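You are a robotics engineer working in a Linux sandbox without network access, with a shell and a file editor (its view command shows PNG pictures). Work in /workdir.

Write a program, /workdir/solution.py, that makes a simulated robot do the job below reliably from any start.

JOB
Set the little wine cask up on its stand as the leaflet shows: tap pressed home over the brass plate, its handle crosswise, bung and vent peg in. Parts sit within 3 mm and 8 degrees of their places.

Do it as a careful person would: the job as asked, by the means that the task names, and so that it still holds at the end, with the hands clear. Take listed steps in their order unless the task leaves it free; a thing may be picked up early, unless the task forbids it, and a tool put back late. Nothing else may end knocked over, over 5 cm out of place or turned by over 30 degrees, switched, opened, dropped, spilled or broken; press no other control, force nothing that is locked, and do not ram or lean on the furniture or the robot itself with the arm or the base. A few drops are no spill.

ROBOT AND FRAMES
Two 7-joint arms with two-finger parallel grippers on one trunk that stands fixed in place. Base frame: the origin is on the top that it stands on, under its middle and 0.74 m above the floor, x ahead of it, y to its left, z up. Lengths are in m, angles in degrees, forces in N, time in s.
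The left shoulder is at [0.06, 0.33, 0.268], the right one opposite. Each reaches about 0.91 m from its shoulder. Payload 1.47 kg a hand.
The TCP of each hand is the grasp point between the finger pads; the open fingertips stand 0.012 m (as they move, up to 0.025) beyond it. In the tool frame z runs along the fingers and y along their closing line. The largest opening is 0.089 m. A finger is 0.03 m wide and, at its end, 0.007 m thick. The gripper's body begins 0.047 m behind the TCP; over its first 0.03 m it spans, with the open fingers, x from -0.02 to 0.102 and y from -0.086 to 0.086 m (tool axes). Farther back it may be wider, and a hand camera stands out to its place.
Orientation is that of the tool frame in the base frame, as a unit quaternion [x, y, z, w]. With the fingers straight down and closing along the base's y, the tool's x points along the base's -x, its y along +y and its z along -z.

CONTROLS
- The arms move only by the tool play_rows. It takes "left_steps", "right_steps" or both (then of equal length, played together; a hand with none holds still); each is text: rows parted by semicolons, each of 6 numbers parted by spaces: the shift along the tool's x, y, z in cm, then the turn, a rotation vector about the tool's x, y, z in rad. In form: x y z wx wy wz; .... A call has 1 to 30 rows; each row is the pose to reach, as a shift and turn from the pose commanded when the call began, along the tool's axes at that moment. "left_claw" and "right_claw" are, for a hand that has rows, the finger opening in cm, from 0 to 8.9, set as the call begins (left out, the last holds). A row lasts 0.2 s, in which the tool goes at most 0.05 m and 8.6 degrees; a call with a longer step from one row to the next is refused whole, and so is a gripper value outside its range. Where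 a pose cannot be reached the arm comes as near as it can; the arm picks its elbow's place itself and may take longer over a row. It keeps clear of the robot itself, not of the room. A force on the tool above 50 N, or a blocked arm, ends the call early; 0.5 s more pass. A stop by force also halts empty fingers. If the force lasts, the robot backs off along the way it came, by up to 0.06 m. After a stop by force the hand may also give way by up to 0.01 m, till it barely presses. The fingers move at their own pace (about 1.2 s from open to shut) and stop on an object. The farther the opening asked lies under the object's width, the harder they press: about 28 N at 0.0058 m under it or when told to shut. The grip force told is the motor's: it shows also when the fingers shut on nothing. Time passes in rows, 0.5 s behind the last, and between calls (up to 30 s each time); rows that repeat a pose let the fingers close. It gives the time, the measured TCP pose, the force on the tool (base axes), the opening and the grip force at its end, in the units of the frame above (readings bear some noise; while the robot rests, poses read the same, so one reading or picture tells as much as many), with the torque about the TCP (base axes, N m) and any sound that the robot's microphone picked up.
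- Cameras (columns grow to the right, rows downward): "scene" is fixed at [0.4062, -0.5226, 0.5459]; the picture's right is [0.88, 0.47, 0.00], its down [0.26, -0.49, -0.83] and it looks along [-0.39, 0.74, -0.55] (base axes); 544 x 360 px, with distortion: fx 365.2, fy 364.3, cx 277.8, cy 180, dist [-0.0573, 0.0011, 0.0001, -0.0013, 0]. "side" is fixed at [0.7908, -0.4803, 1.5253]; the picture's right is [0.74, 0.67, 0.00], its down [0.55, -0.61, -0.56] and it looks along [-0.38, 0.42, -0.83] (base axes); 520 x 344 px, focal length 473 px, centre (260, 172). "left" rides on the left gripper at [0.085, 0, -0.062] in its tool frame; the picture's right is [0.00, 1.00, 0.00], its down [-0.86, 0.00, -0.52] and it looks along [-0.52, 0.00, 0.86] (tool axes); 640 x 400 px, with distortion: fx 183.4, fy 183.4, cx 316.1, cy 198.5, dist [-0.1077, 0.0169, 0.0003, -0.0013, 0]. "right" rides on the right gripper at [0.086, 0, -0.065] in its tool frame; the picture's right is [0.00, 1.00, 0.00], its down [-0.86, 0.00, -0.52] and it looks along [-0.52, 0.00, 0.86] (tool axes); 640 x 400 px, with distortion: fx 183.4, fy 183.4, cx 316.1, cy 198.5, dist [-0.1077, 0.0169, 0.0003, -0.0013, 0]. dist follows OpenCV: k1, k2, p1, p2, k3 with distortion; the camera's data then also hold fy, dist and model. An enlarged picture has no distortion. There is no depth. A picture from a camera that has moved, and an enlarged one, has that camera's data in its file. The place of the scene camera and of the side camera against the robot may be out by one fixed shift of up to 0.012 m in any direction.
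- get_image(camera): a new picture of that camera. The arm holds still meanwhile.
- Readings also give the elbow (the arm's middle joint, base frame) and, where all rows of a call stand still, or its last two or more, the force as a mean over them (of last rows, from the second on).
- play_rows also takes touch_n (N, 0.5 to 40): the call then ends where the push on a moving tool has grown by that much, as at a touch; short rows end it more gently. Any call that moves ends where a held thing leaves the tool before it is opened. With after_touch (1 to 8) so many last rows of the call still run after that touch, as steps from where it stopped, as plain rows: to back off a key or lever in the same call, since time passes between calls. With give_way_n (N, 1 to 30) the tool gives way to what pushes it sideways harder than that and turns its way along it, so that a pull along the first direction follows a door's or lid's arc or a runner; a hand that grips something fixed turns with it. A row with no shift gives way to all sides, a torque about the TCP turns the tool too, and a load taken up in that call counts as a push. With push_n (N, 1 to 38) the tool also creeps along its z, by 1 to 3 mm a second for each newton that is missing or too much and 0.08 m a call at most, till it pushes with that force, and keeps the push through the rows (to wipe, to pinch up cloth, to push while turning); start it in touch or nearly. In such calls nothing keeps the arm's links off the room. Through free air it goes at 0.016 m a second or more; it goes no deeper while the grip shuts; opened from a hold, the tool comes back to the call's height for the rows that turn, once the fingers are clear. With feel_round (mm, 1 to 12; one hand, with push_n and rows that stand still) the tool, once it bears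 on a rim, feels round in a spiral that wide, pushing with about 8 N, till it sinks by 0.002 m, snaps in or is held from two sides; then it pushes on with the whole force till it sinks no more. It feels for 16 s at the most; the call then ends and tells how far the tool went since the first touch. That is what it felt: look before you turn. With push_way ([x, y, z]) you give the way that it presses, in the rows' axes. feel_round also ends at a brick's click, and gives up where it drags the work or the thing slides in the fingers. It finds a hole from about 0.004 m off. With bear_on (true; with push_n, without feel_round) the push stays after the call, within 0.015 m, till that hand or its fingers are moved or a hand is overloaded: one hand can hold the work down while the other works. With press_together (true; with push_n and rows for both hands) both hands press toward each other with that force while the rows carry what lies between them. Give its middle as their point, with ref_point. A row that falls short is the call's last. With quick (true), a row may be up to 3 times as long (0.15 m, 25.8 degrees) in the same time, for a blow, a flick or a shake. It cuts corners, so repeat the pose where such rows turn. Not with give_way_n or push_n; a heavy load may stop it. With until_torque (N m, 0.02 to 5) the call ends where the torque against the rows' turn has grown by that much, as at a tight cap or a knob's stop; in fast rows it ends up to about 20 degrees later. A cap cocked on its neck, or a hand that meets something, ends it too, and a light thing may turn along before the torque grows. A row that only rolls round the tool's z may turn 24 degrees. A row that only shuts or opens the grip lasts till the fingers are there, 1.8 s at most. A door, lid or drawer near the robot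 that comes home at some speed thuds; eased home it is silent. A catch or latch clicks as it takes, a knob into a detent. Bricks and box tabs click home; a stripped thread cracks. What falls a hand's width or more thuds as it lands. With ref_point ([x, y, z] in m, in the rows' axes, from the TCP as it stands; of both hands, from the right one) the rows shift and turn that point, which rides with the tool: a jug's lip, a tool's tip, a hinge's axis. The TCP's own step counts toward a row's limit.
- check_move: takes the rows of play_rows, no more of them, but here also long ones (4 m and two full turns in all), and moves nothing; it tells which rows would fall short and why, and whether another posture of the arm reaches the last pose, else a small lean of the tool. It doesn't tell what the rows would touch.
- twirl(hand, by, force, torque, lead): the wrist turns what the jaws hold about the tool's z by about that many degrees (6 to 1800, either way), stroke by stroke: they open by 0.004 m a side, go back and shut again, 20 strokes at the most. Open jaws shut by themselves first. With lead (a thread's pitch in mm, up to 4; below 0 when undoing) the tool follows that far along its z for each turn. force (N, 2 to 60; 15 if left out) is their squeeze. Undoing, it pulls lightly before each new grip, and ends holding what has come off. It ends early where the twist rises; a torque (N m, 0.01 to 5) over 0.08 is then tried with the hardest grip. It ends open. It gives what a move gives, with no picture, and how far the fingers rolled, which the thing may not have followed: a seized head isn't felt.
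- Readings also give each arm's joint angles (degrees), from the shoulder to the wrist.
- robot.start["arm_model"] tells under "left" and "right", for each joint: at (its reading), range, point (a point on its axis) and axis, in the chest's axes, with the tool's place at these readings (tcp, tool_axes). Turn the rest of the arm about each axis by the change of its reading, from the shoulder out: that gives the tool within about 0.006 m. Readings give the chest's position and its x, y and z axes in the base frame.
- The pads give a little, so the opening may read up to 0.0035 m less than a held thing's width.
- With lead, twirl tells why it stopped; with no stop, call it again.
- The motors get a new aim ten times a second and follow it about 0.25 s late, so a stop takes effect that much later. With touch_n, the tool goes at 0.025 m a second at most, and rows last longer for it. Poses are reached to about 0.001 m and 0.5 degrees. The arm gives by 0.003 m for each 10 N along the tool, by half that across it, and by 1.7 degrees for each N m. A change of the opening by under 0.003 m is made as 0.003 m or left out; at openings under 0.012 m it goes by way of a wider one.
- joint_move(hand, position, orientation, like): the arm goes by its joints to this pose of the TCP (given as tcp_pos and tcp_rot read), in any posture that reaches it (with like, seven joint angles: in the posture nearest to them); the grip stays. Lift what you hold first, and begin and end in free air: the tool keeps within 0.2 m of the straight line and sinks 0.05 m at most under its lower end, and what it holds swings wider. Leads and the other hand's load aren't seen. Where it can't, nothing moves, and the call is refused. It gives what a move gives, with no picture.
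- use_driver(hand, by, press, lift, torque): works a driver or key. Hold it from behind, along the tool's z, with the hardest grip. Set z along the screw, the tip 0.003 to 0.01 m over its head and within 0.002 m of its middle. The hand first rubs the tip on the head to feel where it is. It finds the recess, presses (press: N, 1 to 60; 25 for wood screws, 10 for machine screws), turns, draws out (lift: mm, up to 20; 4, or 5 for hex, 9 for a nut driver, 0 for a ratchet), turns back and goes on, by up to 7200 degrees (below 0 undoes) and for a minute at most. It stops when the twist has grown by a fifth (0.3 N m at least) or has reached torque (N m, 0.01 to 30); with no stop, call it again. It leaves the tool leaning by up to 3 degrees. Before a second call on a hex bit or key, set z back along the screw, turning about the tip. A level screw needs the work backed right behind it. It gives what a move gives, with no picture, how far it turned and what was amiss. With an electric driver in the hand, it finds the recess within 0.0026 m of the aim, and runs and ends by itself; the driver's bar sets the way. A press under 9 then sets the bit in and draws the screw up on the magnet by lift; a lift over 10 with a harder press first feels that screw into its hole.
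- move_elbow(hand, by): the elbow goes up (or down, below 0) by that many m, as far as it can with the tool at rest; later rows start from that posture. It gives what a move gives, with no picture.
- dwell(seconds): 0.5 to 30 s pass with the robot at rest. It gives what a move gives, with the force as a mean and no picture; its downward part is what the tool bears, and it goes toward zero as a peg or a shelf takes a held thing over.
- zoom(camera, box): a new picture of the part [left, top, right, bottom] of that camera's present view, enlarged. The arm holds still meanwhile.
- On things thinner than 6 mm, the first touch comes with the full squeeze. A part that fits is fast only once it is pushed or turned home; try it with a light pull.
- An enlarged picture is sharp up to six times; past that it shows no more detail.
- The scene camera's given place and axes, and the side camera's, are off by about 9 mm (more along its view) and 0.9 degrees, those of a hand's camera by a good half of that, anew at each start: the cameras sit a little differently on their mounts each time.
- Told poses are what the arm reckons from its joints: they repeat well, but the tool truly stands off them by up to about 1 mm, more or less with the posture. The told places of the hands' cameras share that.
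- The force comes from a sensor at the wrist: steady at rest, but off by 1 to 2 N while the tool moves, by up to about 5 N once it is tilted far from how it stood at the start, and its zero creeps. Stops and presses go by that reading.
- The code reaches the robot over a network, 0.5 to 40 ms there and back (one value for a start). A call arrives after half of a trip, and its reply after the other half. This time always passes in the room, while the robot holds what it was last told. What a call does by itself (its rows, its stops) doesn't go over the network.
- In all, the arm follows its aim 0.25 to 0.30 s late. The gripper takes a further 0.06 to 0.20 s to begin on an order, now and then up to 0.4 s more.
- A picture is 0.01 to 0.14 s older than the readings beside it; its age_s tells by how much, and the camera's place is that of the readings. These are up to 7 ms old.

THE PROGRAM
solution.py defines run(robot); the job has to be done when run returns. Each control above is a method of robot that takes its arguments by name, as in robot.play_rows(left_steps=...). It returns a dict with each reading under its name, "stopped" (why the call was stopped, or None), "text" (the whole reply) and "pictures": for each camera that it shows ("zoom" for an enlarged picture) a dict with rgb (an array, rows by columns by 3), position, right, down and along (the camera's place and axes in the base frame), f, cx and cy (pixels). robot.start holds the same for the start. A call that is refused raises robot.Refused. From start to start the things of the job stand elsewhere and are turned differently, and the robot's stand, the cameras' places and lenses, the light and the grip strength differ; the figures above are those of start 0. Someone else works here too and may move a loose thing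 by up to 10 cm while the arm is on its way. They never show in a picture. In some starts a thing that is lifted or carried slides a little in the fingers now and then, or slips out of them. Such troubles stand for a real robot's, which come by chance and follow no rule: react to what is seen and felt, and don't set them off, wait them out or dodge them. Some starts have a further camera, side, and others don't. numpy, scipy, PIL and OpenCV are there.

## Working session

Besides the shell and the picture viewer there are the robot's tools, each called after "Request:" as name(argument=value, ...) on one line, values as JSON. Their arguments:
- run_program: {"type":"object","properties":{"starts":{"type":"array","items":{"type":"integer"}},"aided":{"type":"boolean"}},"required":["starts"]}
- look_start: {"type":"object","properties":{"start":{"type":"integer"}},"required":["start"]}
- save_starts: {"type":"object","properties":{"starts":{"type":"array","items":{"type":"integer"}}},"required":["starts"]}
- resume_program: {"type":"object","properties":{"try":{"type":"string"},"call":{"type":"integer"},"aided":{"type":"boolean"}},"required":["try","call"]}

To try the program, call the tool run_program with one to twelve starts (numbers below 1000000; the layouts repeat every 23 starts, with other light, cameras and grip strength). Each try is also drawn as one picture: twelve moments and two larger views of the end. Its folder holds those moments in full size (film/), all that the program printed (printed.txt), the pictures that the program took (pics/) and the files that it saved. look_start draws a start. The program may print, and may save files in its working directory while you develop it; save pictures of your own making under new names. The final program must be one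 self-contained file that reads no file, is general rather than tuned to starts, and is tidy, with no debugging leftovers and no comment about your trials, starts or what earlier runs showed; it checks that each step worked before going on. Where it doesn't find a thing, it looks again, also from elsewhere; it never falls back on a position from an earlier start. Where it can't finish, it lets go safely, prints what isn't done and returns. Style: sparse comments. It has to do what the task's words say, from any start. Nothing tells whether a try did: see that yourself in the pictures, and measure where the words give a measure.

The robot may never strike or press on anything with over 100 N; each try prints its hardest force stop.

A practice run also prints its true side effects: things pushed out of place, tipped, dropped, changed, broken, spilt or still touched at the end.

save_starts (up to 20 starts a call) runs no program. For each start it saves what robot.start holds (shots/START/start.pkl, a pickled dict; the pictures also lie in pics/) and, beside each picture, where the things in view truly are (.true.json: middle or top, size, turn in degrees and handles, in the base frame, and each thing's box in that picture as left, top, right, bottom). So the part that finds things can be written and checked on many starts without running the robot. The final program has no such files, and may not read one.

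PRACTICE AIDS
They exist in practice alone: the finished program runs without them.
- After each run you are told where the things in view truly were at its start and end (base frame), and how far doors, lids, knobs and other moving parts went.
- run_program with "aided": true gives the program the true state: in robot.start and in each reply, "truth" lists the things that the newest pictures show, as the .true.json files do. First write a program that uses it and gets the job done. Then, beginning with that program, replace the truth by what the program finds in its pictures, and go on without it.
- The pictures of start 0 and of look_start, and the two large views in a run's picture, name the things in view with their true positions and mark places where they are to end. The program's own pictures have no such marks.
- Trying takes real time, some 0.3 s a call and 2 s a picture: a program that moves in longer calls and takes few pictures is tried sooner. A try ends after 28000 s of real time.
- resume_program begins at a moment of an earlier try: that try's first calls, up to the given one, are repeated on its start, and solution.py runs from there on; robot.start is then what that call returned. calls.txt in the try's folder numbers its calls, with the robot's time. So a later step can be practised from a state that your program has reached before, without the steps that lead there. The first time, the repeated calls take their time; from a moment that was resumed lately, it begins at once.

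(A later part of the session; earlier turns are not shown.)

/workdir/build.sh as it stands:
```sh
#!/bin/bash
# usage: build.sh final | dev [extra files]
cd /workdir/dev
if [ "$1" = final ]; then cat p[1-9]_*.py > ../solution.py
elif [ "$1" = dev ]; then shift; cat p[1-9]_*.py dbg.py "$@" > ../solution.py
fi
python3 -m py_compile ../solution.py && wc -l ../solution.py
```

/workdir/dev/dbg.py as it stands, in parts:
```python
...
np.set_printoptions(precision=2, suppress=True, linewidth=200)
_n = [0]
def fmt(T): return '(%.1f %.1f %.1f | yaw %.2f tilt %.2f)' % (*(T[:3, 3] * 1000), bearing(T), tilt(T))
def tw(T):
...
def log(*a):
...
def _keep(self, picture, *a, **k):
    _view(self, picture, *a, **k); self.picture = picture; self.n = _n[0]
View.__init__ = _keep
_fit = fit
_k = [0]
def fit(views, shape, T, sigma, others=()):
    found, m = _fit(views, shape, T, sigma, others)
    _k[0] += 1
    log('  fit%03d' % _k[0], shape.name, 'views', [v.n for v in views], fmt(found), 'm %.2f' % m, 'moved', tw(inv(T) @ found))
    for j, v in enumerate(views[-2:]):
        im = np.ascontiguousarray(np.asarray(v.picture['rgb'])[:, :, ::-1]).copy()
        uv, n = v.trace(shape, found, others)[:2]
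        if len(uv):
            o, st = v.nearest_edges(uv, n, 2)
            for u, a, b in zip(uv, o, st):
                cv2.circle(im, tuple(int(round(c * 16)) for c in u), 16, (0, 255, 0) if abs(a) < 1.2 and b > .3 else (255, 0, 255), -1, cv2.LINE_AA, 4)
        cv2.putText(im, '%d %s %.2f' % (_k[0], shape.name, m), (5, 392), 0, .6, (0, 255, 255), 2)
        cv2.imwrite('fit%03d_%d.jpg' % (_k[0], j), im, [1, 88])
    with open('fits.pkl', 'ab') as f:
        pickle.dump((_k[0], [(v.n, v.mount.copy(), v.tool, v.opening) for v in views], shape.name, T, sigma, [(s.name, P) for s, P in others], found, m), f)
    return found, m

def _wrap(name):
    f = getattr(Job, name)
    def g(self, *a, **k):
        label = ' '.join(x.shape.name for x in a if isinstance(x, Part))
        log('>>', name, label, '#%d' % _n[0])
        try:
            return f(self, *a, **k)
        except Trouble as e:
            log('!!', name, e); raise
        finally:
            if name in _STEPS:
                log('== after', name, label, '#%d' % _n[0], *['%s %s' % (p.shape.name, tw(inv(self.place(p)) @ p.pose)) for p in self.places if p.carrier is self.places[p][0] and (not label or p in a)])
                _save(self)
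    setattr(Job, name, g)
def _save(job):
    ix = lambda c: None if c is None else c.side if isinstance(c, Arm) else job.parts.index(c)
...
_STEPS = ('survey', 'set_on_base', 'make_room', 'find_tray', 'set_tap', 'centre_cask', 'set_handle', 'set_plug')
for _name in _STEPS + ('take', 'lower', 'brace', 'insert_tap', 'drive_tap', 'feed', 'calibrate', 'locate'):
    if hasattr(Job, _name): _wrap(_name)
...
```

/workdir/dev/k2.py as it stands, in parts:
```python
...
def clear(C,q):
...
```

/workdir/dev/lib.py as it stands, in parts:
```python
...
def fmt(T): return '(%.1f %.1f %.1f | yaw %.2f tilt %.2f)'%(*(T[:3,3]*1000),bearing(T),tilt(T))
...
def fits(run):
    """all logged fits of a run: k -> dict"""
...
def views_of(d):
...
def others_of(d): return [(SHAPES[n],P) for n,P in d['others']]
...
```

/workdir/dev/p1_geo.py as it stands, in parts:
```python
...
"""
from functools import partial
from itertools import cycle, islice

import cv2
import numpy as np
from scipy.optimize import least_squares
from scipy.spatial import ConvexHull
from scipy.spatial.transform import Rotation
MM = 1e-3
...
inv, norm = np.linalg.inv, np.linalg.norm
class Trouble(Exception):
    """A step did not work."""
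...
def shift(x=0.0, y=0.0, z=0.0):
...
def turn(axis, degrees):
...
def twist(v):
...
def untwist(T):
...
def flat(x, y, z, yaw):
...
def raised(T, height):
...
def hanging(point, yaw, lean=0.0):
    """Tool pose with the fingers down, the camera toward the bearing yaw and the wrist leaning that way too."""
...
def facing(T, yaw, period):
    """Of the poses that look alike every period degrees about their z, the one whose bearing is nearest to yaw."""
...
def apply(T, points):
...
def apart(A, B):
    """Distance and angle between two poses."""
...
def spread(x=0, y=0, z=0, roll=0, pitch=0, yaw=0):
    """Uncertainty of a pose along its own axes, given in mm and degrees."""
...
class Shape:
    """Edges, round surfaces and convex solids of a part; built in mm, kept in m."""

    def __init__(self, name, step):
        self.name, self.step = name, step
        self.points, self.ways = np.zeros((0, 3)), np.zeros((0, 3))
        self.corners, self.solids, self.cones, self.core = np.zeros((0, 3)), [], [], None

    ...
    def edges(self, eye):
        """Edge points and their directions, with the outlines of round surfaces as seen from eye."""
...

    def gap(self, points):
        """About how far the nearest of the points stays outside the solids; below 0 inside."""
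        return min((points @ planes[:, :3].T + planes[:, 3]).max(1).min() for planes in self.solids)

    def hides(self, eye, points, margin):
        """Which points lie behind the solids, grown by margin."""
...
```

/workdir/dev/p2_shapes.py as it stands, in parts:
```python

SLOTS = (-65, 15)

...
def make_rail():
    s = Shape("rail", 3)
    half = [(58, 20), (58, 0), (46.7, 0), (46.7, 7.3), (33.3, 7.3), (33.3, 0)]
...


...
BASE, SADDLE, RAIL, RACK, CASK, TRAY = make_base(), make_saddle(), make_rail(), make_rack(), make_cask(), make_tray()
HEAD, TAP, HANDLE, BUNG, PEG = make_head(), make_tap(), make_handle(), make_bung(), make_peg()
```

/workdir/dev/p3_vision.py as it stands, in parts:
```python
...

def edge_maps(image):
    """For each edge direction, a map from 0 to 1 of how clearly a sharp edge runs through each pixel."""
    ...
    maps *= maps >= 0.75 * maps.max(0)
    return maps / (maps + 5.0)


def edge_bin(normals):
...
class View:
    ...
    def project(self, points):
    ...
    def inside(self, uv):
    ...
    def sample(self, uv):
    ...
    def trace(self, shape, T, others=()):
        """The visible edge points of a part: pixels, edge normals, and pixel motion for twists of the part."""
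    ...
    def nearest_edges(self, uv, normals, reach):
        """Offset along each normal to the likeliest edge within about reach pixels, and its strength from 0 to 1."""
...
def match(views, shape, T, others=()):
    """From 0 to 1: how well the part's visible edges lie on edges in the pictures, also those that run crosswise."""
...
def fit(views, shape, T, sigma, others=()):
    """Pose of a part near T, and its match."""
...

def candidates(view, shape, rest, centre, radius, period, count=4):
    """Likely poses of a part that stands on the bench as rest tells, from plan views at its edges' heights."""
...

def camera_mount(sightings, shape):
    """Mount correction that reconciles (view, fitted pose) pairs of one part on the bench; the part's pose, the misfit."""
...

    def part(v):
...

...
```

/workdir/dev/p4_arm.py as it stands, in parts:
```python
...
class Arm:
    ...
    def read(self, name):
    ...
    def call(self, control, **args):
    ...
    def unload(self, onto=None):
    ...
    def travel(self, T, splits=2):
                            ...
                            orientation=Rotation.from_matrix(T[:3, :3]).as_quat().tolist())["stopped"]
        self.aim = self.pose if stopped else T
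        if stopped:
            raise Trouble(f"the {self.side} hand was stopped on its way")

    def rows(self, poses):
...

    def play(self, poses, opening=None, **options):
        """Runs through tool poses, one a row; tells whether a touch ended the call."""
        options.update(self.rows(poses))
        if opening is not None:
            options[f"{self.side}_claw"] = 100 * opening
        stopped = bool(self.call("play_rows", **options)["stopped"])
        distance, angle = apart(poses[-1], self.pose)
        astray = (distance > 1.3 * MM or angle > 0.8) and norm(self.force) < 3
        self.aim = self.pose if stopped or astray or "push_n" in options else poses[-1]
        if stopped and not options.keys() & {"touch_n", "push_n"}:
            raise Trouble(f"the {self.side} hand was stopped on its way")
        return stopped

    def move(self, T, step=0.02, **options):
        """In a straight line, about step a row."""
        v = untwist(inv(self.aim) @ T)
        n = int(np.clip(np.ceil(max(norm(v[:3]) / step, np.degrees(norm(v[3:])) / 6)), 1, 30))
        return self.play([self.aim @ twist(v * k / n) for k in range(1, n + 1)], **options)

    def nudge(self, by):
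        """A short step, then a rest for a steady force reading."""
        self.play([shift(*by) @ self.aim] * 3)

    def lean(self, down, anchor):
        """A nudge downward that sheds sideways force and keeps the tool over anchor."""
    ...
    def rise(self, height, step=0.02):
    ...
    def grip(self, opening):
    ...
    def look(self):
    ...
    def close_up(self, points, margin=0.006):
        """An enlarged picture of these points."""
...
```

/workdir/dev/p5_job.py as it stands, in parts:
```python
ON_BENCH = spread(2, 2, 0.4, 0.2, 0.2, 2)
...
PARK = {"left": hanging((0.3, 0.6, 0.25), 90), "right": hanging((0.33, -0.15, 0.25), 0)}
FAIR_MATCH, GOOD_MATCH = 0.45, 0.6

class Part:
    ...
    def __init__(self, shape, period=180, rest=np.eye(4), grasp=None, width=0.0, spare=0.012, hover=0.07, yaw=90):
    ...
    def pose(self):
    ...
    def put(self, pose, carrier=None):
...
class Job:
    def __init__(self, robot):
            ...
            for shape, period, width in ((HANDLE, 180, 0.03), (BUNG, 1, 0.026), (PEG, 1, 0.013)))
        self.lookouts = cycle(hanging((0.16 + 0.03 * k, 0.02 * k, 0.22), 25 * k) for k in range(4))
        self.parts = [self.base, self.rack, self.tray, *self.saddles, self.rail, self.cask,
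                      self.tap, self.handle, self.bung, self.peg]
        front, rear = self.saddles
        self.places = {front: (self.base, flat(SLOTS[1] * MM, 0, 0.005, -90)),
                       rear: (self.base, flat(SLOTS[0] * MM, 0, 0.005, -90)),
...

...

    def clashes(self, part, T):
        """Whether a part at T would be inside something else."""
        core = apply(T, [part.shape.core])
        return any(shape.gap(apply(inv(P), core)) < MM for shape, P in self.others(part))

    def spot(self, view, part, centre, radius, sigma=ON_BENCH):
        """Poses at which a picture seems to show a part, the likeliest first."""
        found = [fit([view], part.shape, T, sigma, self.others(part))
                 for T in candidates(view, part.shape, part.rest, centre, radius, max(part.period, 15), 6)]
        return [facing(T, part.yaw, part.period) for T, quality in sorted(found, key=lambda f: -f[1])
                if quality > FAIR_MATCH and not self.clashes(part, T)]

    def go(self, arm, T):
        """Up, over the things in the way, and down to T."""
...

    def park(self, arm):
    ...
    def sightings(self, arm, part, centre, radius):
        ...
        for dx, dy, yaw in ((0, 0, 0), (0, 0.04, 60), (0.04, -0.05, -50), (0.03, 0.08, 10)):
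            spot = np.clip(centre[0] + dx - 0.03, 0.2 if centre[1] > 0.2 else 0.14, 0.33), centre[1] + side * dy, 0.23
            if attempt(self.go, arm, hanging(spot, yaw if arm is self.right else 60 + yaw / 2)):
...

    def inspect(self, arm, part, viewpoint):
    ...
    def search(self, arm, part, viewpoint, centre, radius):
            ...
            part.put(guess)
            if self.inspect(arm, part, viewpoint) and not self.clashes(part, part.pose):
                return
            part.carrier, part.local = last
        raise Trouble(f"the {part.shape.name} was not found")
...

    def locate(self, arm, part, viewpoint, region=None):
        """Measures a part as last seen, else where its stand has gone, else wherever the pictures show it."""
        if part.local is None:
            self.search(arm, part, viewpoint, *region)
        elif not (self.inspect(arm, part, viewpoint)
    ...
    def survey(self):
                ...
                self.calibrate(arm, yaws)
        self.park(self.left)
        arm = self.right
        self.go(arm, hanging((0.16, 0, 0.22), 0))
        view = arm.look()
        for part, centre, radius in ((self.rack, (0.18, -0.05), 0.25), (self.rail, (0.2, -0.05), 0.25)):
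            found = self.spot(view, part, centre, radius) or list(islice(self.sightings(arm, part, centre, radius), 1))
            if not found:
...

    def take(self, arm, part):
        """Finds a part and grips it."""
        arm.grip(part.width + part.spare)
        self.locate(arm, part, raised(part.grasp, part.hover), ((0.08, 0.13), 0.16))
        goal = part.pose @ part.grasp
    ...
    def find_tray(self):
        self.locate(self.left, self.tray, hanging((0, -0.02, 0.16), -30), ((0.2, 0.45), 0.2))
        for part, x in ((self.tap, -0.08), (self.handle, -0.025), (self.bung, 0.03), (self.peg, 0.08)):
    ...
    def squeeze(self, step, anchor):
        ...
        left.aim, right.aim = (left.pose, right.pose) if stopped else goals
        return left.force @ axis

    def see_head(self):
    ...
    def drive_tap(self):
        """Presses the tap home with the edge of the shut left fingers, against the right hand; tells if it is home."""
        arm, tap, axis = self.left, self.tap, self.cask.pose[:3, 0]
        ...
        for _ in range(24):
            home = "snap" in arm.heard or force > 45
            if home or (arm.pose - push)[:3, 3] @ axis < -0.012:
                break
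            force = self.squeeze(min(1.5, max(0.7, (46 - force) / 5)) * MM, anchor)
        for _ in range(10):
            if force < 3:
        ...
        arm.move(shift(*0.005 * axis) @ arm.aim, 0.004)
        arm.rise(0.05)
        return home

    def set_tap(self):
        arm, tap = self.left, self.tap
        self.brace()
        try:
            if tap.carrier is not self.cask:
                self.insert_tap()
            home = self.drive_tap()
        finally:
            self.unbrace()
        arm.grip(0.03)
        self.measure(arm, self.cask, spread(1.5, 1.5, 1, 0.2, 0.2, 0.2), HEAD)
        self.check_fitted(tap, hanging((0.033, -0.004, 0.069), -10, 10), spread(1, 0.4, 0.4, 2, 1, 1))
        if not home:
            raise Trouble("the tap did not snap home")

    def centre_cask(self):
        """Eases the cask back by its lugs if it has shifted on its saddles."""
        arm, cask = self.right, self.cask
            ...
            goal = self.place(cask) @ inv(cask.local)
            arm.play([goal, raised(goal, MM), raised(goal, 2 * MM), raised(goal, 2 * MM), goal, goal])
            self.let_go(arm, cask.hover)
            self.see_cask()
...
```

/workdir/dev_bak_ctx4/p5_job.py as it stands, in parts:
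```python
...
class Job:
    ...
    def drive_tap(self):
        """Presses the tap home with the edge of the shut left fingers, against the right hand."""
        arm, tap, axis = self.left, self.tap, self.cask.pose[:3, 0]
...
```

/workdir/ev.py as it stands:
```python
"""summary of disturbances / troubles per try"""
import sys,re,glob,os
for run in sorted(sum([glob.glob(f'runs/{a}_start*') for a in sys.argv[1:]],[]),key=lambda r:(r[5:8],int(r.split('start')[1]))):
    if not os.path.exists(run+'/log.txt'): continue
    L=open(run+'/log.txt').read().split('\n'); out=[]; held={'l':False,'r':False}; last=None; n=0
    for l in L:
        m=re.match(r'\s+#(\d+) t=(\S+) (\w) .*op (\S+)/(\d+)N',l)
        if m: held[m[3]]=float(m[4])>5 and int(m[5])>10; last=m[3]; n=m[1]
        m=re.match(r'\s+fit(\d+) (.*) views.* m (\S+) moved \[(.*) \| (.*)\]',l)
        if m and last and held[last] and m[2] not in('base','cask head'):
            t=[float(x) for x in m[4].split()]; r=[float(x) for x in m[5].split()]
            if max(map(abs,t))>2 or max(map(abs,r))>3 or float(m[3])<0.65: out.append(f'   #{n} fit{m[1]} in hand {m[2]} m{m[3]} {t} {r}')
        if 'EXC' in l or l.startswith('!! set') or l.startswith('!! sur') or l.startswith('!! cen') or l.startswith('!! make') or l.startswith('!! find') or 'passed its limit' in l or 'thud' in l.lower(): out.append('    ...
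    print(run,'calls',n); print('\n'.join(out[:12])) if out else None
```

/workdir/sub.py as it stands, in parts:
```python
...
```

View /workdir/m.png

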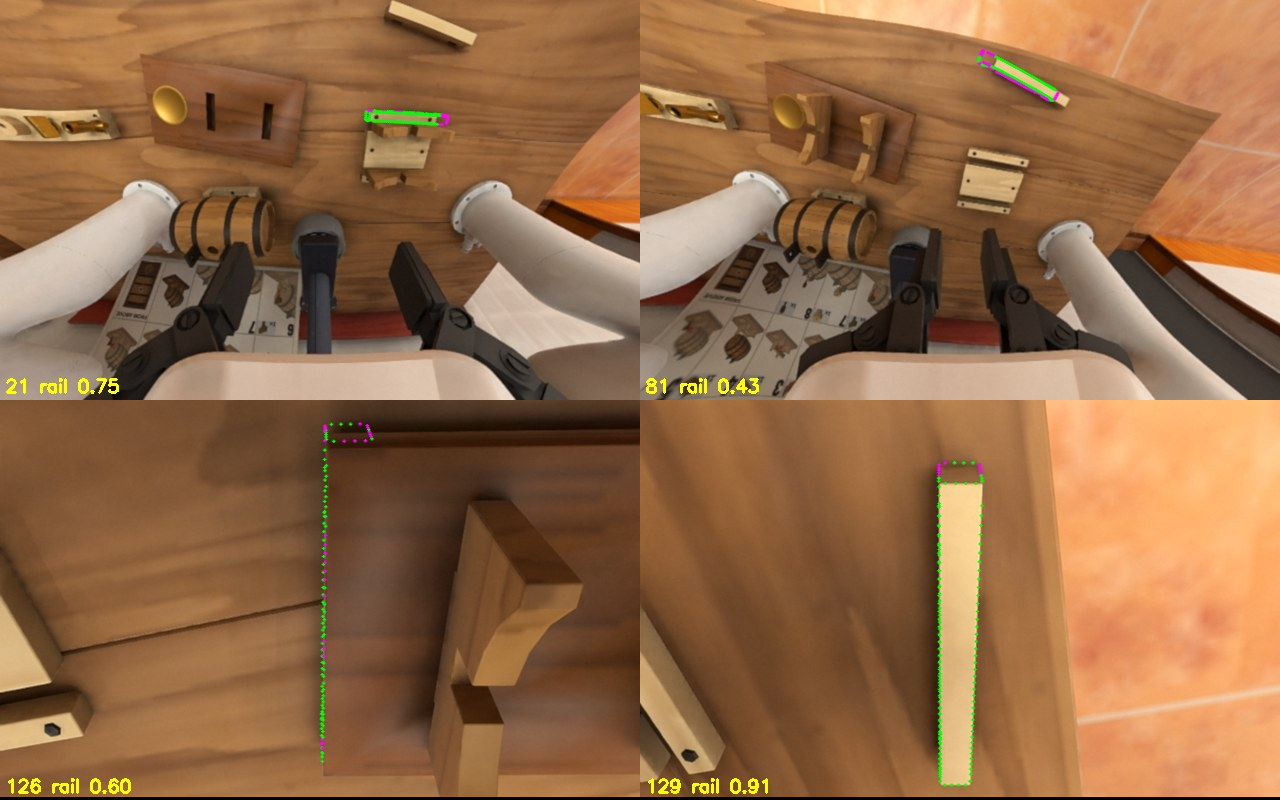

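```bash
cd /workdir; python3 - <<'EOF'
from sub import *
sub(1,'''    def gap(self, points):
        """About how far the nearest of the points stays outside the solids; below 0 inside."""
        return min((points @ planes[:, :3].T + planes[:, 3]).max(1).min() for planes in self.solids)
''','''    def gaps(self, points):
        """About how far each point stays outside the solids; below 0 inside."""
        return np.min([(points @ planes[:, :3].T + planes[:, 3]).max(-1) for planes in self.solids], 0)
''')
sub(1,'''SLOTS = (-65, 15)''','''SLOTS = (-65, 15)''') if False else None
s=open('/workdir/dev/p1_geo.py').read()
s+='''

def clearance(points, things):
    """How far each point stays from the (shape, pose) pairs."""
    gaps = np.ones(np.shape(points)[:-1])
    for shape, T in things:
        gaps = np.minimum(gaps, shape.gaps(apply(inv(T), points)))
    return gaps
'''
open('/workdir/dev/p1_geo.py','w').write(s)
sub(1,'import numpy as np\n','import numpy as np\nfrom numpy.lib.stride_tricks import sliding_window_view\n')
between(3,'def candidates(','def camera_mount(','''def plan_grid(centre, half, cell, z):
    ticks = np.arange(-half, half + 1) * cell
    return np.stack(np.broadcast_arrays(centre[0] + ticks, centre[1] + ticks[:, None], z), -1)


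def peaks(score, count, spacing):
    """Rows and columns of the highest values, no two within spacing of each other."""
    score = score.copy()
    for _ in range(count):
        j, i = np.unravel_index(score.argmax(), score.shape)
        yield j, i
        score[max(0, j - spacing):j + spacing + 1, max(0, i - spacing):i + spacing + 1] = -np.inf


def candidates(view, shape, rests, centre, radius, period, others, count):
    """Likely poses of a part, count for each way it may rest, from plan views at its edges' heights; best first."""
    extent = norm(shape.corners, axis=1).max()
    cell = min(1.25 * MM, extent / 40)
    margin, half, layer = int(extent / cell) + 2, int(radius / cell), 5 * cell
    spots = plan_grid(centre, half, cell, 0)[::2, ::2]

    @cache
    def windows(level):
        uv = view.project(plan_grid(centre, half + margin, cell, level * layer))
        found = edge_maps(view.sample(uv)) * view.inside(uv).astype(np.float32)
        near = [cv2.blur(cv2.dilate(m, np.ones((3, 3))), (3, 3)) for m in found]
        near = np.array([m - 0.7 * cv2.blur(m, (15, 15)) for m in near])
        return sliding_window_view(near, (2 * half + 1,) * 2, (1, 2))[..., ::2, ::2]

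    found = []
    for rest in rests:
        eye = apply(inv(rest), Z)
        P, D = shape.edges(eye)
        ok = np.flatnonzero(~shape.hides(eye, P, -0.15 * MM) & (abs(D @ rest[2, :3]) < 0.8))
        weight, ok = np.sqrt(len(ok)), ok[::1 + len(ok) // 160]
        P, D = apply(rest, P[ok]), D[ok] @ rest[:3, :3].T
        levels, yaws, scores = np.round(P[:, 2] / layer), np.arange(0, period, min(15, 250 / margin)), []
        for yaw in yaws:
            R = turn(Z, yaw)[:2, :2]
            i, j = np.round(P[:, :2] @ R.T / cell).astype(int).T + margin
            bins = edge_bin((D[:, :2] @ R.T)[:, ::-1] * (-1, 1))
            scores.append(sum(windows(level)[bins[k], j[k], i[k]].sum(0)
                              for level in np.unique(levels) for k in [levels == level]))
        score, best = np.max(scores, 0) / len(ok), np.argmax(scores, 0)
        score[clearance(spots + Z * apply(rest, shape.core)[2], others) < 3 * MM] = -1
        found += [(weight * score[j, i], flat(*spots[j, i], yaws[best[j, i]]) @ rest)
                  for j, i in peaks(score, count, margin // 5)]
    return [T for _, T in sorted(found, key=lambda f: -f[0])]


''')
sub(1,'from functools import partial','from functools import cache, partial')
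sub(4,'''        self.aim = self.pose if stopped else T
        if stopped:
            raise Trouble(f"the {self.side} hand was stopped on its way")
''','''        self.aim = self.pose if stopped else T
        if stopped:
            raise Trouble(f"the {self.side} hand was stopped on its way")
''')
between(4,'    def play(self','    def nudge(','''    def play(self, poses, opening=None, **options):
        """Runs through tool poses, one a row; tells why the call was stopped, if it was."""
        options.update(self.rows(poses))
        if opening is not None:
            options[f"{self.side}_claw"] = 100 * opening
        stopped = self.call("play_rows", **options)["stopped"] or ""
        distance, angle = apart(poses[-1], self.pose)
        astray = (distance > 1.3 * MM or angle > 0.8) and norm(self.force) < 3
        self.aim = self.pose if stopped or astray or "push_n" in options else poses[-1]
        if "limit" in stopped or "blocked" in stopped:
            raise Trouble(f"the {self.side} hand was stopped on its way")
        return stopped

    def move(self, T, step=0.02, **options):
        """In a straight line, about step a row; tells whether a touch ended the move."""
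        for _ in range(2):
            v = untwist(inv(self.aim) @ T)
            n = int(np.clip(np.ceil(max(norm(v[:3]) / step, np.degrees(norm(v[3:])) / 6)), 1, 30))
            stopped = self.play([self.aim @ twist(v * k / n) for k in range(1, n + 1)], **options)
            if "left the tool" not in stopped:
                break
        return bool(stopped)

''')
between(5,'    def clashes(self','    def go(self','''    def clashes(self, part, T):
        """Whether a part at T would be inside something else."""
        return clearance(apply(T, part.shape.core), self.others(part)) < 2 * MM

    def spot(self, view, part, centre, radius, sigma=ON_BENCH):
        """Poses at which a picture seems to show a part, the likeliest first."""
        others = self.others(part)
        found = [fit([view], part.shape, T, sigma, others)
                 for T in candidates(view, part.shape, [part.rest], centre, radius, max(part.period, 15), others, 5)]
        return [facing(T, part.yaw, part.period) for T, quality in sorted(found, key=lambda f: -f[1])
                if quality > FAIR_MATCH and not self.clashes(part, T)]

''')
sub(5,'np.clip(centre[0] + dx - 0.03, 0.2','np.clip(centre[0] + dx, 0.2')
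sub(5,'FAIR_MATCH, GOOD_MATCH = 0.45, 0.6','FAIR_MATCH, GOOD_MATCH, SURE_MATCH = 0.45, 0.6, 0.7')
sub(5,'''            if self.inspect(arm, part, viewpoint) and not self.clashes(part, part.pose):
                return
''','''            if (self.inspect(arm, part, viewpoint) and self.inspect(arm, part, viewpoint) >= SURE_MATCH
                    and not self.clashes(part, part.pose)):
                return
''')
between(5,'''        self.park(self.left)
        arm = self.right
        self.go(arm, hanging((0.16, 0, 0.22), 0))''','    def take(self','''        self.park(self.left)
        self.locate(self.right, self.rack, hanging((0, 0, 0.18), 90))
        for saddle, side in zip(self.saddles, (1, -1)):
            saddle.put(self.rack.pose @ shift(0, side * 0.035, 0))

''')
sub(5,'''    def locate(self, arm, part, viewpoint, region=None):''','''    def locate(self, arm, part, viewpoint):''')
sub(5,'''            self.search(arm, part, viewpoint, *region)''','''            self.search(arm, part, viewpoint, self.regions[part], 0.2)''')
sub(5,'''raised(part.grasp, part.hover), ((0.08, 0.13), 0.16))''','''raised(part.grasp, part.hover))''')
sub(5,'''hanging((0, -0.02, 0.16), -30), ((0.2, 0.45), 0.2))''','''hanging((0, -0.02, 0.16), -30))''')
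sub(5,'''        self.lookouts = cycle(''','''        self.regions = {self.rack: (0.18, -0.1), self.rail: (0.25, -0.08), self.cask: (0.1, 0.13), self.tray: (0.2, 0.45)}
        self.lookouts = cycle(''')
sub(1,'from itertools import cycle, islice','from itertools import cycle')
sub(5,'''            arm.play([goal, raised(goal, MM), raised(goal, 2 * MM), raised(goal, 2 * MM), goal, goal])
''','''            arm.play([raised(goal, height * MM) for height in (0, 1, 2, 3, 3, 3, 3, 2, 1, 0, 0)])
''')
sub(5,'''        return left.force @ axis
''','''        return max(left.force @ axis, -right.force @ axis)
''')
sub(5,'''against the right hand; tells if it is home."""''','''against the right hand."""''')
sub(5,'''            home = "snap" in arm.heard or force > 45
            if home or (arm.pose - push)[:3, 3] @ axis < -0.012:
                break
            force = self.squeeze(min(1.5, max(0.7, (46 - force) / 5)) * MM, anchor)
''','''            self.tap_home = "snap" in arm.heard or force > 45
            if self.tap_home or (arm.pose - push)[:3, 3] @ axis < -0.012:
                break
            force = self.squeeze(min(1.5, max(0.7, (46 - force) / 5)) * MM, anchor)
''')
sub(5,'''        arm.rise(0.05)
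        return home
''','''        arm.rise(0.05)
''')
between(5,'    def set_tap(self):','    def centre_cask(self):','''    def set_tap(self):
        arm, tap = self.left, self.tap
        if not (self.tap_home and tap.carrier is self.cask):
            self.brace()
            try:
                if tap.carrier is not self.cask:
                    self.insert_tap()
                self.drive_tap()
            finally:
                self.unbrace()
        arm.grip(0.03)
        self.measure(arm, self.cask, spread(1.5, 1.5, 1, 0.2, 0.2, 0.2), HEAD)
        self.check_fitted(tap, hanging((0.033, -0.004, 0.069), -10, 10), spread(1, 0.4, 0.4, 2, 1, 1))
        if not self.tap_home:
            raise Trouble("the tap did not snap home")

''')
sub(5,'''        front, rear = self.saddles
''','''        self.tap_home = False
        front, rear = self.saddles
''')
EOF
python3 --version; python3 -c "import numpy; print(numpy.__version__)"; nproc
cat > dev/t8.py <<'EOF'
from lib import *
F=fits('/workdir/runs/022_start5')
for k in (21,81,64):
    d=F[k]; v=views_of(d)[0]; o=others_of(d); t=time.time()
    C=candidates(v,RAIL,[np.eye(4)],(0.25,-0.08),0.2,180,o,5); print(k,time.time()-t)
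    for T in C:
        T2,m=fit([v],RAIL,T,spread(2,2,.4,.2,.2,2),o); print('   ',fmt(T),fmt(T2),'%.2f'%m)
d=F[15]; v=views_of(d)[0]; o=others_of(d)
for S,rest,c,per in ((RACK,np.eye(4),(0.18,-0.1),180),(BASE,np.eye(4),(0.2,0.08),360),(CASK,shift(0,0,.058),(0.1,0.13),180)):
    t=time.time(); oo=[x for x in o if x[0] is not S]; C=candidates(v,S,[rest],c,0.2,per,oo,5); print(S.name,time.time()-t)
    for T in C:
        T2,m=fit([v],S,T,spread(2,2,.4,.2,.2,2),oo); print('   ',fmt(T),fmt(T2),'%.2f'%m)
EOF
cd dev; python3 t8.py
```

```text
Python 3.13.15
2.3.5
2
21 0.20980191230773926
    (257.5 -215.0 0.0 | yaw 88.24 tilt 0.00) (256.5 -215.0 0.0 | yaw 87.62 tilt 0.01) 0.53
    (260.0 -82.5 0.0 | yaw 88.24 tilt 0.00) (260.2 -82.6 -0.0 | yaw 89.27 tilt 0.01) 0.54
    (332.5 -137.5 0.0 | yaw 78.43 tilt 0.00) (334.7 -136.8 0.0 | yaw 77.57 tilt 0.00) 0.76
    (260.0 -135.0 0.0 | yaw 88.24 tilt 0.00) (259.2 -135.2 -0.0 | yaw 88.53 tilt 0.02) 0.60
    (257.5 -187.5 0.0 | yaw 88.24 tilt 0.00) (257.6 -187.4 0.0 | yaw 88.07 tilt 0.01) 0.54
81 0.19918084144592285
    (337.5 -135.0 0.0 | yaw 78.43 tilt 0.00) (334.8 -136.5 0.0 | yaw 77.71 tilt 0.02) 0.60
    (330.0 -167.5 0.0 | yaw 78.43 tilt 0.00) (328.3 -166.0 -0.0 | yaw 77.66 tilt 0.02) 0.42
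    (365.0 120.0 0.0 | yaw 88.24 tilt 0.00) (362.6 119.8 -0.0 | yaw 89.78 tilt 0.02) 0.40
    (365.0 87.5 0.0 | yaw 88.24 tilt 0.00) (362.6 86.6 -0.0 | yaw 90.02 tilt 0.01) 0.42
    (142.5 -125.0 0.0 | yaw 88.24 tilt 0.00) (142.3 -126.7 0.0 | yaw 89.75 tilt 0.02) 0.65
64 0.19498682022094727
    (210.0 -117.5 0.0 | yaw 88.24 tilt 0.00) (210.1 -117.8 0.0 | yaw 89.80 tilt 0.02) 0.70
    (210.0 -145.0 0.0 | yaw 88.24 tilt 0.00) (210.0 -144.6 -0.0 | yaw 89.95 tilt 0.02) 0.69
    (50.0 95.0 0.0 | yaw 176.47 tilt 0.00) (49.9 94.4 0.0 | yaw 175.85 tilt 0.01) 0.46
    (207.5 -85.0 0.0 | yaw 93.14 tilt 0.00) (208.6 -84.8 -0.0 | yaw 93.34 tilt 0.00) 0.59
    (335.0 -137.5 0.0 | yaw 78.43 tilt 0.00) (335.3 -137.7 0.0 | yaw 77.81 tilt 0.01) 0.69
rack 0.2013099193572998
    (175.0 -122.5 0.0 | yaw 88.71 tilt 0.00) (174.4 -120.2 0.0 | yaw 89.97 tilt 0.03) 0.70
    (287.5 -140.0 0.0 | yaw 76.61 tilt 0.00) (286.6 -139.6 -0.0 | yaw 77.59 tilt 0.01) 0.31
    (0.0 75.0 0.0 | yaw 169.35 tilt 0.00) (0.2 74.9 -0.0 | yaw 168.35 tilt 0.00) 0.44
    (182.5 -27.5 0.0 | yaw 0.00 tilt 0.00) (181.8 -27.6 0.0 | yaw 0.38 tilt 0.01) 0.50
    (225.0 -122.5 0.0 | yaw 88.71 tilt 0.00) (226.0 -120.7 -0.0 | yaw 88.95 tilt 0.01) 0.51
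base 0.451047420501709
    (227.5 137.5 0.0 | yaw 77.67 tilt 0.00) (227.9 136.0 -0.1 | yaw 77.91 tilt 0.06) 0.88
    (217.5 85.0 0.0 | yaw -102.72 tilt 0.00) (217.4 87.0 -0.0 | yaw -101.78 tilt 0.02) 0.66
    (245.0 215.0 0.0 | yaw 77.67 tilt 0.00) (244.4 214.2 -0.1 | yaw 77.89 tilt 0.00) 0.52
    (202.5 7.5 0.0 | yaw -100.29 tilt 0.00) (202.6 8.3 0.0 | yaw -100.51 tilt 0.01) 0.48
    (157.5 -105.0 0.0 | yaw 177.18 tilt 0.00) (158.1 -106.1 0.1 | yaw 179.17 tilt 0.02) 0.44
cask 0.37892866134643555
    (62.5 152.5 58.0 | yaw 84.56 tilt 0.00) (60.0 150.7 57.9 | yaw 89.47 tilt 0.03) 0.79
    (82.5 107.5 58.0 | yaw 80.88 tilt 0.00) (77.2 107.8 58.1 | yaw 85.23 tilt 0.02) 0.44
    (80.0 60.0 58.0 | yaw 77.21 tilt 0.00) (78.9 61.0 58.0 | yaw 77.96 tilt 0.00) 0.38
    (112.5 145.0 58.0 | yaw 77.21 tilt 0.00) (105.6 145.8 58.1 | yaw 78.02 tilt 0.01) 0.40
    (115.0 52.5 58.0 | yaw 77.21 tilt 0.00) (112.6 51.1 58.0 | yaw 77.59 tilt 0.03) 0.34
```

```bash
cd /workdir; python3 - <<'EOF'
from sub import *
sub(3,'def edge_maps(image):','def edge_maps(image, contrast=5.0):')
sub(3,'return maps / (maps + 5.0)','return maps / (maps + contrast)')
sub(3,'found = edge_maps(view.sample(uv)) * view','found = edge_maps(view.sample(uv), shape.contrast) * view')
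sub(3,'margin // 5)]','margin // 3)]')
sub(1,'''    def __init__(self, name, step):
        self.name, self.step = name, step
''','''    def __init__(self, name, step, contrast=5.0):
        self.name, self.step, self.contrast = name, step, contrast
''')
EOF
cat > dev/t8.py <<'EOF'
from lib import *
res={}
for run in sorted(glob.glob('/workdir/runs/02[012]_start*')):
    try: F=fits(run)
    except Exception as e: print(run,e); continue
    rails=[d for d in F.values() if d['name']=='rail']
    good=[d for d in rails if d['m']>0.85 and abs(d['found'][2,3])<0.002 and d['files'][0].endswith('zoom.png')]
    if not good: continue
    d=rails[0]; v=views_of(d)[0]; o=others_of(d); truth=good[0]['found']
    for c in (5,20,60):
        RAIL.contrast=c
        C=candidates(v,RAIL,[np.eye(4)],(0.25,-0.08),0.2,180,o,8)
        r=[i for i,T in enumerate(C) if apart(T,truth)[0]<0.012]
        res.setdefault(c,[]).append(r[0] if r else -1)
for c in res: print(c,res[c])
EOF
cd dev; python3 t8.py
```

```text
5 [0, 0, 0, 0, 3, 0, 0, 0, 0, 0, 0, 0, 0, 0, -1, 0, 0, -1, 0, 0, 0, 0, 0, 2, 0]
20 [0, 0, 0, 0, 0, 0, 0, 0, 0, 0, 0, 0, 0, 0, -1, 0, 0, 3, 0, 0, 0, 0, 0, 0, 0]
60 [0, 0, 0, 0, 0, 0, 0, 0, 0, 0, 0, 0, 0, 0, -1, 0, 0, 0, 0, 0, 0, 0, 0, 0, 0]
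```

```bash
cd /workdir; python3 - <<'EOF'
from sub import *
sub(2,'Shape("rail", 3)','Shape("rail", 3, contrast=60)')
sub(5,'''        return [facing(T, part.yaw, part.period) for T, quality in sorted(found, key=lambda f: -f[1])
                if quality > FAIR_MATCH and not self.clashes(part, T)]
''','''        return [facing(T, part.yaw, part.period) for T, quality in found
                if quality > FAIR_MATCH and not self.clashes(part, T)]
''')
sub(5,'max(part.period, 15), others, 5)]','max(part.period, 15), others, 4)]')
sub('dbg.py','''self.picture = picture; self.n = _n[0]
''','''self.picture = picture; self.n = _n[0]; _last[0] = self
''')
sub('dbg.py','_n = [0]\n','_n = [0]; _last = [None]\n')
between('dbg.py','_fit = fit','def _wrap(name)','''_fit = fit
_k = [0]; _tried = []
def fit(views, shape, T, sigma, others=()):
    found, m = _fit(views, shape, T, sigma, others)
    _k[0] += 1; _tried.append((found, m))
    with open('fits.pkl', 'ab') as f:
        pickle.dump((_k[0], [(v.n, v.mount.copy(), v.tool, v.opening) for v in views], shape.name, T, sigma, [(s.name, P) for s, P in others], found, m), f)
    return found, m
def overlay(v, shape, T, others, m, tag=''):
    im = np.ascontiguousarray(np.asarray(v.picture['rgb'])[:, :, ::-1]).copy()
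    uv, n = v.trace(shape, T, others)[:2]
    if len(uv):
        o, st = v.nearest_edges(uv, n, 2)
        for u, a, b in zip(uv, o, st):
            cv2.circle(im, tuple(int(round(c * 16)) for c in u), 16, (0, 255, 0) if abs(a) < 1.2 and b > .3 else (255, 0, 255), -1, cv2.LINE_AA, 4)
    cv2.putText(im, '#%d %s %.2f' % (v.n, shape.name, m), (5, 392), 0, .6, (0, 255, 255), 2)
    cv2.imwrite('v%03d%s.jpg' % (v.n, tag), im, [1, 88])
_measure = Job.measure
def measure(self, arm, part, sigma, shape=None, *a, **k):
    before = part.pose; _tried.clear(); k0 = _k[0] + 1
    q = _measure(self, arm, part, sigma, shape, *a, **k)
    T, m = (part.pose, q) if q else max(_tried, key=lambda f: f[1])
    log('  %s v%03d' % ('see' if q else 'MISS', _n[0]), ('held ' if arm.load is part else '') + (shape or part.shape).name, fmt(T), 'm %.2f' % m, 'moved', tw(inv(before) @ T), 'fit%d' % k0)
    overlay(_last[0], shape or part.shape, T, self.others(part), m)
    return q
Job.measure = measure
_spot = Job.spot
def spot(self, view, part, *a, **k):
    _tried.clear(); r = _spot(self, view, part, *a, **k)
    log('  spot v%03d' % view.n, part.shape.name, *['%s %.2f' % (fmt(T), m) for T, m in _tried], '->', len(r))
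    return r
Job.spot = spot

''')
sub('dbg.py',"'calibrate', 'locate')","'calibrate', 'search', 'recover', 'find_fallen', 'set_up')")
open('/workdir/ev.py','w').write('''"""summary of disturbances / troubles per try"""
import sys,re,glob,os
for run in sorted(sum([glob.glob(f'runs/{a}_start*') for a in sys.argv[1:]],[]),key=lambda r:(r[5:8],int(r.split('start')[1].split('_')[0]))):
    if not os.path.exists(run+'/log.txt'): continue
    L=open(run+'/log.txt').read().split('\\n'); out=[]; n=0; last=''
    for l in L:
        m=re.match(r'\\s+#(\\d+) t=',l)
        if m: n=m[1]
        m=re.match(r'\\s+see v\\d+ held .* m (\\S+) moved \\[(.*) \\| (.*)\\]',l)
        if m:
            t=[float(x) for x in m[2].split()]; r=[float(x) for x in m[3].split()]
            if max(map(abs,t))>3 or max(map(abs,r))>4 or float(m[1])<0.55: out.append('   '+re.sub(r'\\(.*\\) ','',l.strip()))
        if l.startswith('== after centre_cask'): last=re.search(r'cask (\\[[^|]*)',l[20:])[1]
        if 'MISS' in l: out.append('   '+re.sub(r'moved.*','',l.strip()))
        if 'EXC' in l or re.match(r'!! (set_|sur|cen|make|find_t|recov)',l) or 'passed its limit' in l or 'feel_round' in l: out.append('   #%s '%n+(l.strip()[:110] if 'feel_round' not in l else 'feel_round'))
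    print(run[5:],'calls',n,'cask',last); print('\\n'.join(out[:10])) if out else None
''')
EOF
cat > dev/e20.py <<'EOF'


# experiment: reference views, drop parts, views again, close-ups
def run(robot):
    import json
    job = Job(robot); L, R = job.left, job.right
    job.survey(); job.find_tray()
    rng = np.random.default_rng(int(abs(job.base.pose[0, 3]) * 1e7) % 100000)
    LOOK = [(R, hanging((0.24, -0.12, 0.25), 0)), (R, hanging((0.24, 0.13, 0.25), 0)), (L, hanging((0.26, 0.42, 0.25), 0))]
    data = {'views': [], 'known': None}
    def keep(tag, v): data['views'].append((tag, v.picture, v.mount.copy(), v.tool, v.opening))
    def round_(tag):
        for k, (arm, T) in enumerate(LOOK):
            job.park(L if arm is R else R); arm.grip(0.03); job.go(arm, T); keep((tag, k), arm.look())
            log('truth', [(t.get('name'), t.get('middle'), t.get('turn', t.get('turned'))) for t in arm.readings.get('truth', [])])
            for t in arm.readings.get('truth', []): seen.append(t)
    seen = []
    round_('before')
    job.park(L)
    job.locate(R, job.cask, raised(job.cask.grasp, job.cask.hover))
    data['known'] = [(p.shape.name, p.pose) for p in job.parts if p.local is not None]
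    def drop(arm, part):
        job.park(L if arm is R else R)
        job.take(arm, part); job.lift(arm); arm.rise(rng.uniform(0.05, 0.08))
        arm.move(shift(*rng.normal(0, 0.004, 2)) @ arm.aim @ twist(np.r_[0, 0, 0, np.radians(rng.normal(0, 6, 3))]))
        arm.unload(); arm.grip(min(0.088, part.width + 0.025)); log('dropped', part.shape.name, arm.heard); part.local = None
        arm.rise(0.05)
    for arm, part in [(R, job.rail), (R, job.saddles[0]), (R, job.saddles[1]), (L, job.tap), (L, job.handle), (L, job.bung), (L, job.peg), (R, job.cask)]:
        try: drop(arm, part)
        except Trouble as e: log('skip', part.shape.name, e)
    seen.clear(); round_('after')
    things = {}
    for t in seen: things[t['name'], round(t['middle'][0], 2), round(t['middle'][1], 2)] = t
    data['things'] = list(things.values())
    for k, t in enumerate(things.values()):
        if 'base' in t['name'] or t['middle'][2] < -0.05: continue
        x, y, _ = t['middle']; arm = L if y > 0.27 else R
        job.park(L if arm is R else R)
        size = 0.1 if 'wine' in t['name'] else 0.075 if 'saddle' in t['name'] or 'rail' in t['name'] else 0.045
        box = np.array([(x + a, y + b, c) for a in (-size, size) for b in (-size, size) for c in (0, size / 2)])
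        high = 0.21 if 'wine' in t['name'] else 0.15
        for j, (yaw, out, back) in enumerate(((0, 0, 0.086), (-50, 0, 0), (50, 0, 0))):
            T = hanging((x, y, high), yaw + (20 if arm is L else 0)) @ shift(-back, 0, 0)
            if T[0, 3] < 0.12 and j == 0: T = hanging((0.12, y, high), 0)
            try:
                job.go(arm, T); keep(('close', k, j), arm.close_up(box, 0))
            except Trouble as e: log('no view', t['name'], e)
    pickle.dump(data, open('drops.pkl', 'wb'))
EOF
./build.sh dev e20.py; cat shots/0/pics/000_scene.true.json | head -c 700
```

```text
1477 ../solution.py
{"time_s": 0.0, "things": [{"name": "cask stand base", "centre": [0.208, 0.118, 0.01], "size": [0.22, 0.12, 0.02], "yaw": 80.0, "tilt": 0, "foot_top_z": [0.0, 0.02], "box": [282, 179, 379, 254]}, {"name": "cask saddle", "centre": [0.16, -0.12, 0.034], "size": [0.092, 0.012, 0.068], "yaw": 90.0, "tilt": 0, "foot_top_z": [0.0, 0.068], "box": [244, 236, 277, 292]}, {"name": "cask saddle", "centre": [0.09, -0.12, 0.034], "size": [0.092, 0.012, 0.068], "yaw": 90.0, "tilt": 0, "foot_top_z": [0.0, 0.068], "box": [210, 224, 245, 277]}, {"name": "notched rail", "centre": [0.278, -0.101, 0.01], "size": [0.116, 0.012, 0.02], "yaw": 78.0, "tilt": 0, "foot_top_z": [0.0, 0.02], "box": [302, 268, 347, 318]
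```

Request:
run_program(starts=[0,3,5,9], aided=true)

```text
start 0: the program crashed; ended at 68 s after 56 calls; force stops 0; side effects: none; picture: runs/023_start0/film.png
truly, at the start (base frame, m): cask stand base middle [0.208, 0.118, 0.01], turned 80.0 degrees; cask saddle middle [0.16, -0.12, 0.034], turned 90.0 degrees; cask saddle middle [0.09, -0.12, 0.034], turned 90.0 degrees; notched rail middle [0.278, -0.101, 0.01], turned 78.0 degrees; little wine cask middle [0.01, 0.15, 0.07], turned 180.0 degrees; tap handle middle [0.175, 0.42, 0.02], turned -180.0 degrees; wooden bung middle [0.175, 0.475, 0.018], turned 90.0 degrees; vent peg middle [0.175, 0.525, 0.019], turned 90.0 degrees; brass tap middle [0.175, 0.345, 0.022], turned -180.0 degrees
truly, at the end (base frame, m): cask stand base middle [0.208, 0.118, 0.01], turned 80.0 degrees; cask saddle middle [0.16, -0.12, 0.034], turned 90.0 degrees; cask saddle middle [0.09, -0.12, 0.034], turned 90.0 degrees; notched rail middle [0.278, -0.101, 0.01], turned 78.0 degrees; little wine cask middle [0.01, 0.15, 0.07], turned 180.0 degrees; tap handle middle [0.175, 0.42, 0.02], turned -180.0 degrees; wooden bung middle [0.175, 0.475, 0.018], turned 90.0 degrees; vent peg middle [0.175, 0.525, 0.019], turned 90.0 degrees; brass tap middle [0.175, 0.345, 0.022], turned -180.0 degrees
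Traceback (most recent call last):
  File "solution.py", line 1436, in run
    job.survey(); job.find_tray()
    ~~~~~~~~~~^^
  File "solution.py", line 1413, in g
    return f(self, *a, **k)
  File "solution.py", line 984, in survey
    self.locate(self.right, self.rack, hanging((0, 0, 0.18), 90))
    ~~~~~~~~~~~^^^^^^^^^^^^^^^^^^^^^^^^^^^^^^^^^^^^^^^^^^^^^^^^^^
  File "solution.py", line 947, in locate
    self.search(arm, part, viewpoint, self.regions[part], 0.2)
    ~~~~~~~~~~~^^^^^^^^^^^^^^^^^^^^^^^^^^^^^^^^^^^^^^^^^^^^^^^
  File "solution.py", line 1413, in g
    return f(self, *a, **k)
  File "solution.py", line 938, in search
    raise Trouble(f"the {part.shape.name} was not found")
<run_path>.Trouble: the rack was not found

start 3: the program crashed; ended at 64 s after 46 calls; force stops 0; side effects: none; picture: runs/023_start3/film.png
truly, at the start (base frame, m): cask stand base middle [0.241, 0.168, 0.01], turned 62.0 degrees; cask saddle middle [0.21, -0.12, 0.034], turned 90.0 degrees; cask saddle middle [0.14, -0.12, 0.034], turned 90.0 degrees; notched rail middle [0.262, -0.074, 0.01], turned 85.0 degrees; little wine cask middle [0.06, 0.15, 0.07], turned -180.0 degrees; tap handle middle [0.225, 0.42, 0.02], turned -180.0 degrees; wooden bung middle [0.225, 0.475, 0.018], turned 90.0 degrees; vent peg middle [0.225, 0.525, 0.019], turned 90.0 degrees; brass tap middle [0.225, 0.345, 0.022], turned -180.0 degrees
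truly, at the end (base frame, m): cask stand base middle [0.241, 0.168, 0.01], turned 62.0 degrees; cask saddle middle [0.21, -0.12, 0.034], turned 90.0 degrees; cask saddle middle [0.14, -0.12, 0.034], turned 90.0 degrees; notched rail middle [0.262, -0.074, 0.01], turned 85.0 degrees; little wine cask middle [0.06, 0.15, 0.07], turned -180.0 degrees; tap handle middle [0.225, 0.42, 0.02], turned -180.0 degrees; wooden bung middle [0.225, 0.475, 0.018], turned 90.0 degrees; vent peg middle [0.225, 0.525, 0.019], turned 90.0 degrees; brass tap middle [0.225, 0.345, 0.022], turned -180.0 degrees
Traceback (most recent call last):
  File "solution.py", line 1436, in run
    job.survey(); job.find_tray()
    ~~~~~~~~~~^^
  File "solution.py", line 1413, in g
    return f(self, *a, **k)
  File "solution.py", line 984, in survey
    self.locate(self.right, self.rack, hanging((0, 0, 0.18), 90))
    ~~~~~~~~~~~^^^^^^^^^^^^^^^^^^^^^^^^^^^^^^^^^^^^^^^^^^^^^^^^^^
  File "solution.py", line 947, in locate
    self.search(arm, part, viewpoint, self.regions[part], 0.2)
    ~~~~~~~~~~~^^^^^^^^^^^^^^^^^^^^^^^^^^^^^^^^^^^^^^^^^^^^^^^
  File "solution.py", line 1413, in g
    return f(self, *a, **k)
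  File "solution.py", line 938, in search
    raise Trouble(f"the {part.shape.name} was not found")
<run_path>.Trouble: the rack was not found

start 5: the program crashed; ended at 63 s after 47 calls; force stops 0; side effects: none; picture: runs/023_start5/film.png
truly, at the start (base frame, m): cask stand base middle [0.228, 0.136, 0.01], turned 78.0 degrees; cask saddle middle [0.21, -0.12, 0.034], turned 90.0 degrees; cask saddle middle [0.14, -0.12, 0.034], turned 90.0 degrees; notched rail middle [0.335, -0.137, 0.01], turned 78.0 degrees; little wine cask middle [0.06, 0.15, 0.07], turned 180.0 degrees; tap handle middle [0.225, 0.42, 0.02], turned -180.0 degrees; wooden bung middle [0.225, 0.475, 0.018], turned 90.0 degrees; vent peg middle [0.225, 0.525, 0.019], turned 90.0 degrees; brass tap middle [0.225, 0.345, 0.022], turned -180.0 degrees
truly, at the end (base frame, m): cask stand base middle [0.228, 0.136, 0.01], turned 78.0 degrees; cask saddle middle [0.21, -0.12, 0.034], turned 90.0 degrees; cask saddle middle [0.14, -0.12, 0.034], turned 90.0 degrees; notched rail middle [0.335, -0.137, 0.01], turned 78.0 degrees; little wine cask middle [0.06, 0.15, 0.07], turned 180.0 degrees; tap handle middle [0.225, 0.42, 0.02], turned -180.0 degrees; wooden bung middle [0.225, 0.475, 0.018], turned 90.0 degrees; vent peg middle [0.225, 0.525, 0.019], turned 90.0 degrees; brass tap middle [0.225, 0.345, 0.022], turned -180.0 degrees
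Traceback (most recent call last):
  File "solution.py", line 1436, in run
    job.survey(); job.find_tray()
    ~~~~~~~~~~^^
  File "solution.py", line 1413, in g
    return f(self, *a, **k)
  File "solution.py", line 984, in survey
    self.locate(self.right, self.rack, hanging((0, 0, 0.18), 90))
    ~~~~~~~~~~~^^^^^^^^^^^^^^^^^^^^^^^^^^^^^^^^^^^^^^^^^^^^^^^^^^
  File "solution.py", line 947, in locate
    self.search(arm, part, viewpoint, self.regions[part], 0.2)
    ~~~~~~~~~~~^^^^^^^^^^^^^^^^^^^^^^^^^^^^^^^^^^^^^^^^^^^^^^^
  File "solution.py", line 1413, in g
    return f(self, *a, **k)
  File "solution.py", line 938, in search
    raise Trouble(f"the {part.shape.name} was not found")
<run_path>.Trouble: the rack was not found

start 9: the program crashed; ended at 64 s after 49 calls; force stops 0; side effects: none; picture: runs/023_start9/film.png
truly, at the start (base frame, m): cask stand base middle [0.267, 0.157, 0.01], turned 85.0 degrees; cask saddle middle [0.21, -0.12, 0.034], turned 90.0 degrees; cask saddle middle [0.14, -0.12, 0.034], turned 90.0 degrees; notched rail middle [0.293, -0.164, 0.01], turned 63.0 degrees; little wine cask middle [0.06, 0.15, 0.07], turned -180.0 degrees; tap handle middle [0.225, 0.42, 0.02], turned -180.0 degrees; wooden bung middle [0.225, 0.475, 0.018], turned 90.0 degrees; vent peg middle [0.225, 0.525, 0.019], turned 90.0 degrees; brass tap middle [0.225, 0.345, 0.022], turned -180.0 degrees
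truly, at the end (base frame, m): cask stand base middle [0.267, 0.157, 0.01], turned 85.0 degrees; cask saddle middle [0.21, -0.12, 0.034], turned 90.0 degrees; cask saddle middle [0.14, -0.12, 0.034], turned 90.0 degrees; notched rail middle [0.293, -0.164, 0.01], turned 63.0 degrees; little wine cask middle [0.06, 0.15, 0.07], turned -180.0 degrees; tap handle middle [0.225, 0.42, 0.02], turned -180.0 degrees; wooden bung middle [0.225, 0.475, 0.018], turned 90.0 degrees; vent peg middle [0.225, 0.525, 0.019], turned 90.0 degrees; brass tap middle [0.225, 0.345, 0.022], turned -180.0 degrees
Traceback (most recent call last):
  File "solution.py", line 1436, in run
    job.survey(); job.find_tray()
    ~~~~~~~~~~^^
  File "solution.py", line 1413, in g
    return f(self, *a, **k)
  File "solution.py", line 984, in survey
    self.locate(self.right, self.rack, hanging((0, 0, 0.18), 90))
    ~~~~~~~~~~~^^^^^^^^^^^^^^^^^^^^^^^^^^^^^^^^^^^^^^^^^^^^^^^^^^
  File "solution.py", line 947, in locate
    self.search(arm, part, viewpoint, self.regions[part], 0.2)
    ~~~~~~~~~~~^^^^^^^^^^^^^^^^^^^^^^^^^^^^^^^^^^^^^^^^^^^^^^^
  File "solution.py", line 1413, in g
    return f(self, *a, **k)
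  File "solution.py", line 938, in search
    raise Trouble(f"the {part.shape.name} was not found")
<run_path>.Trouble: the rack was not found
```

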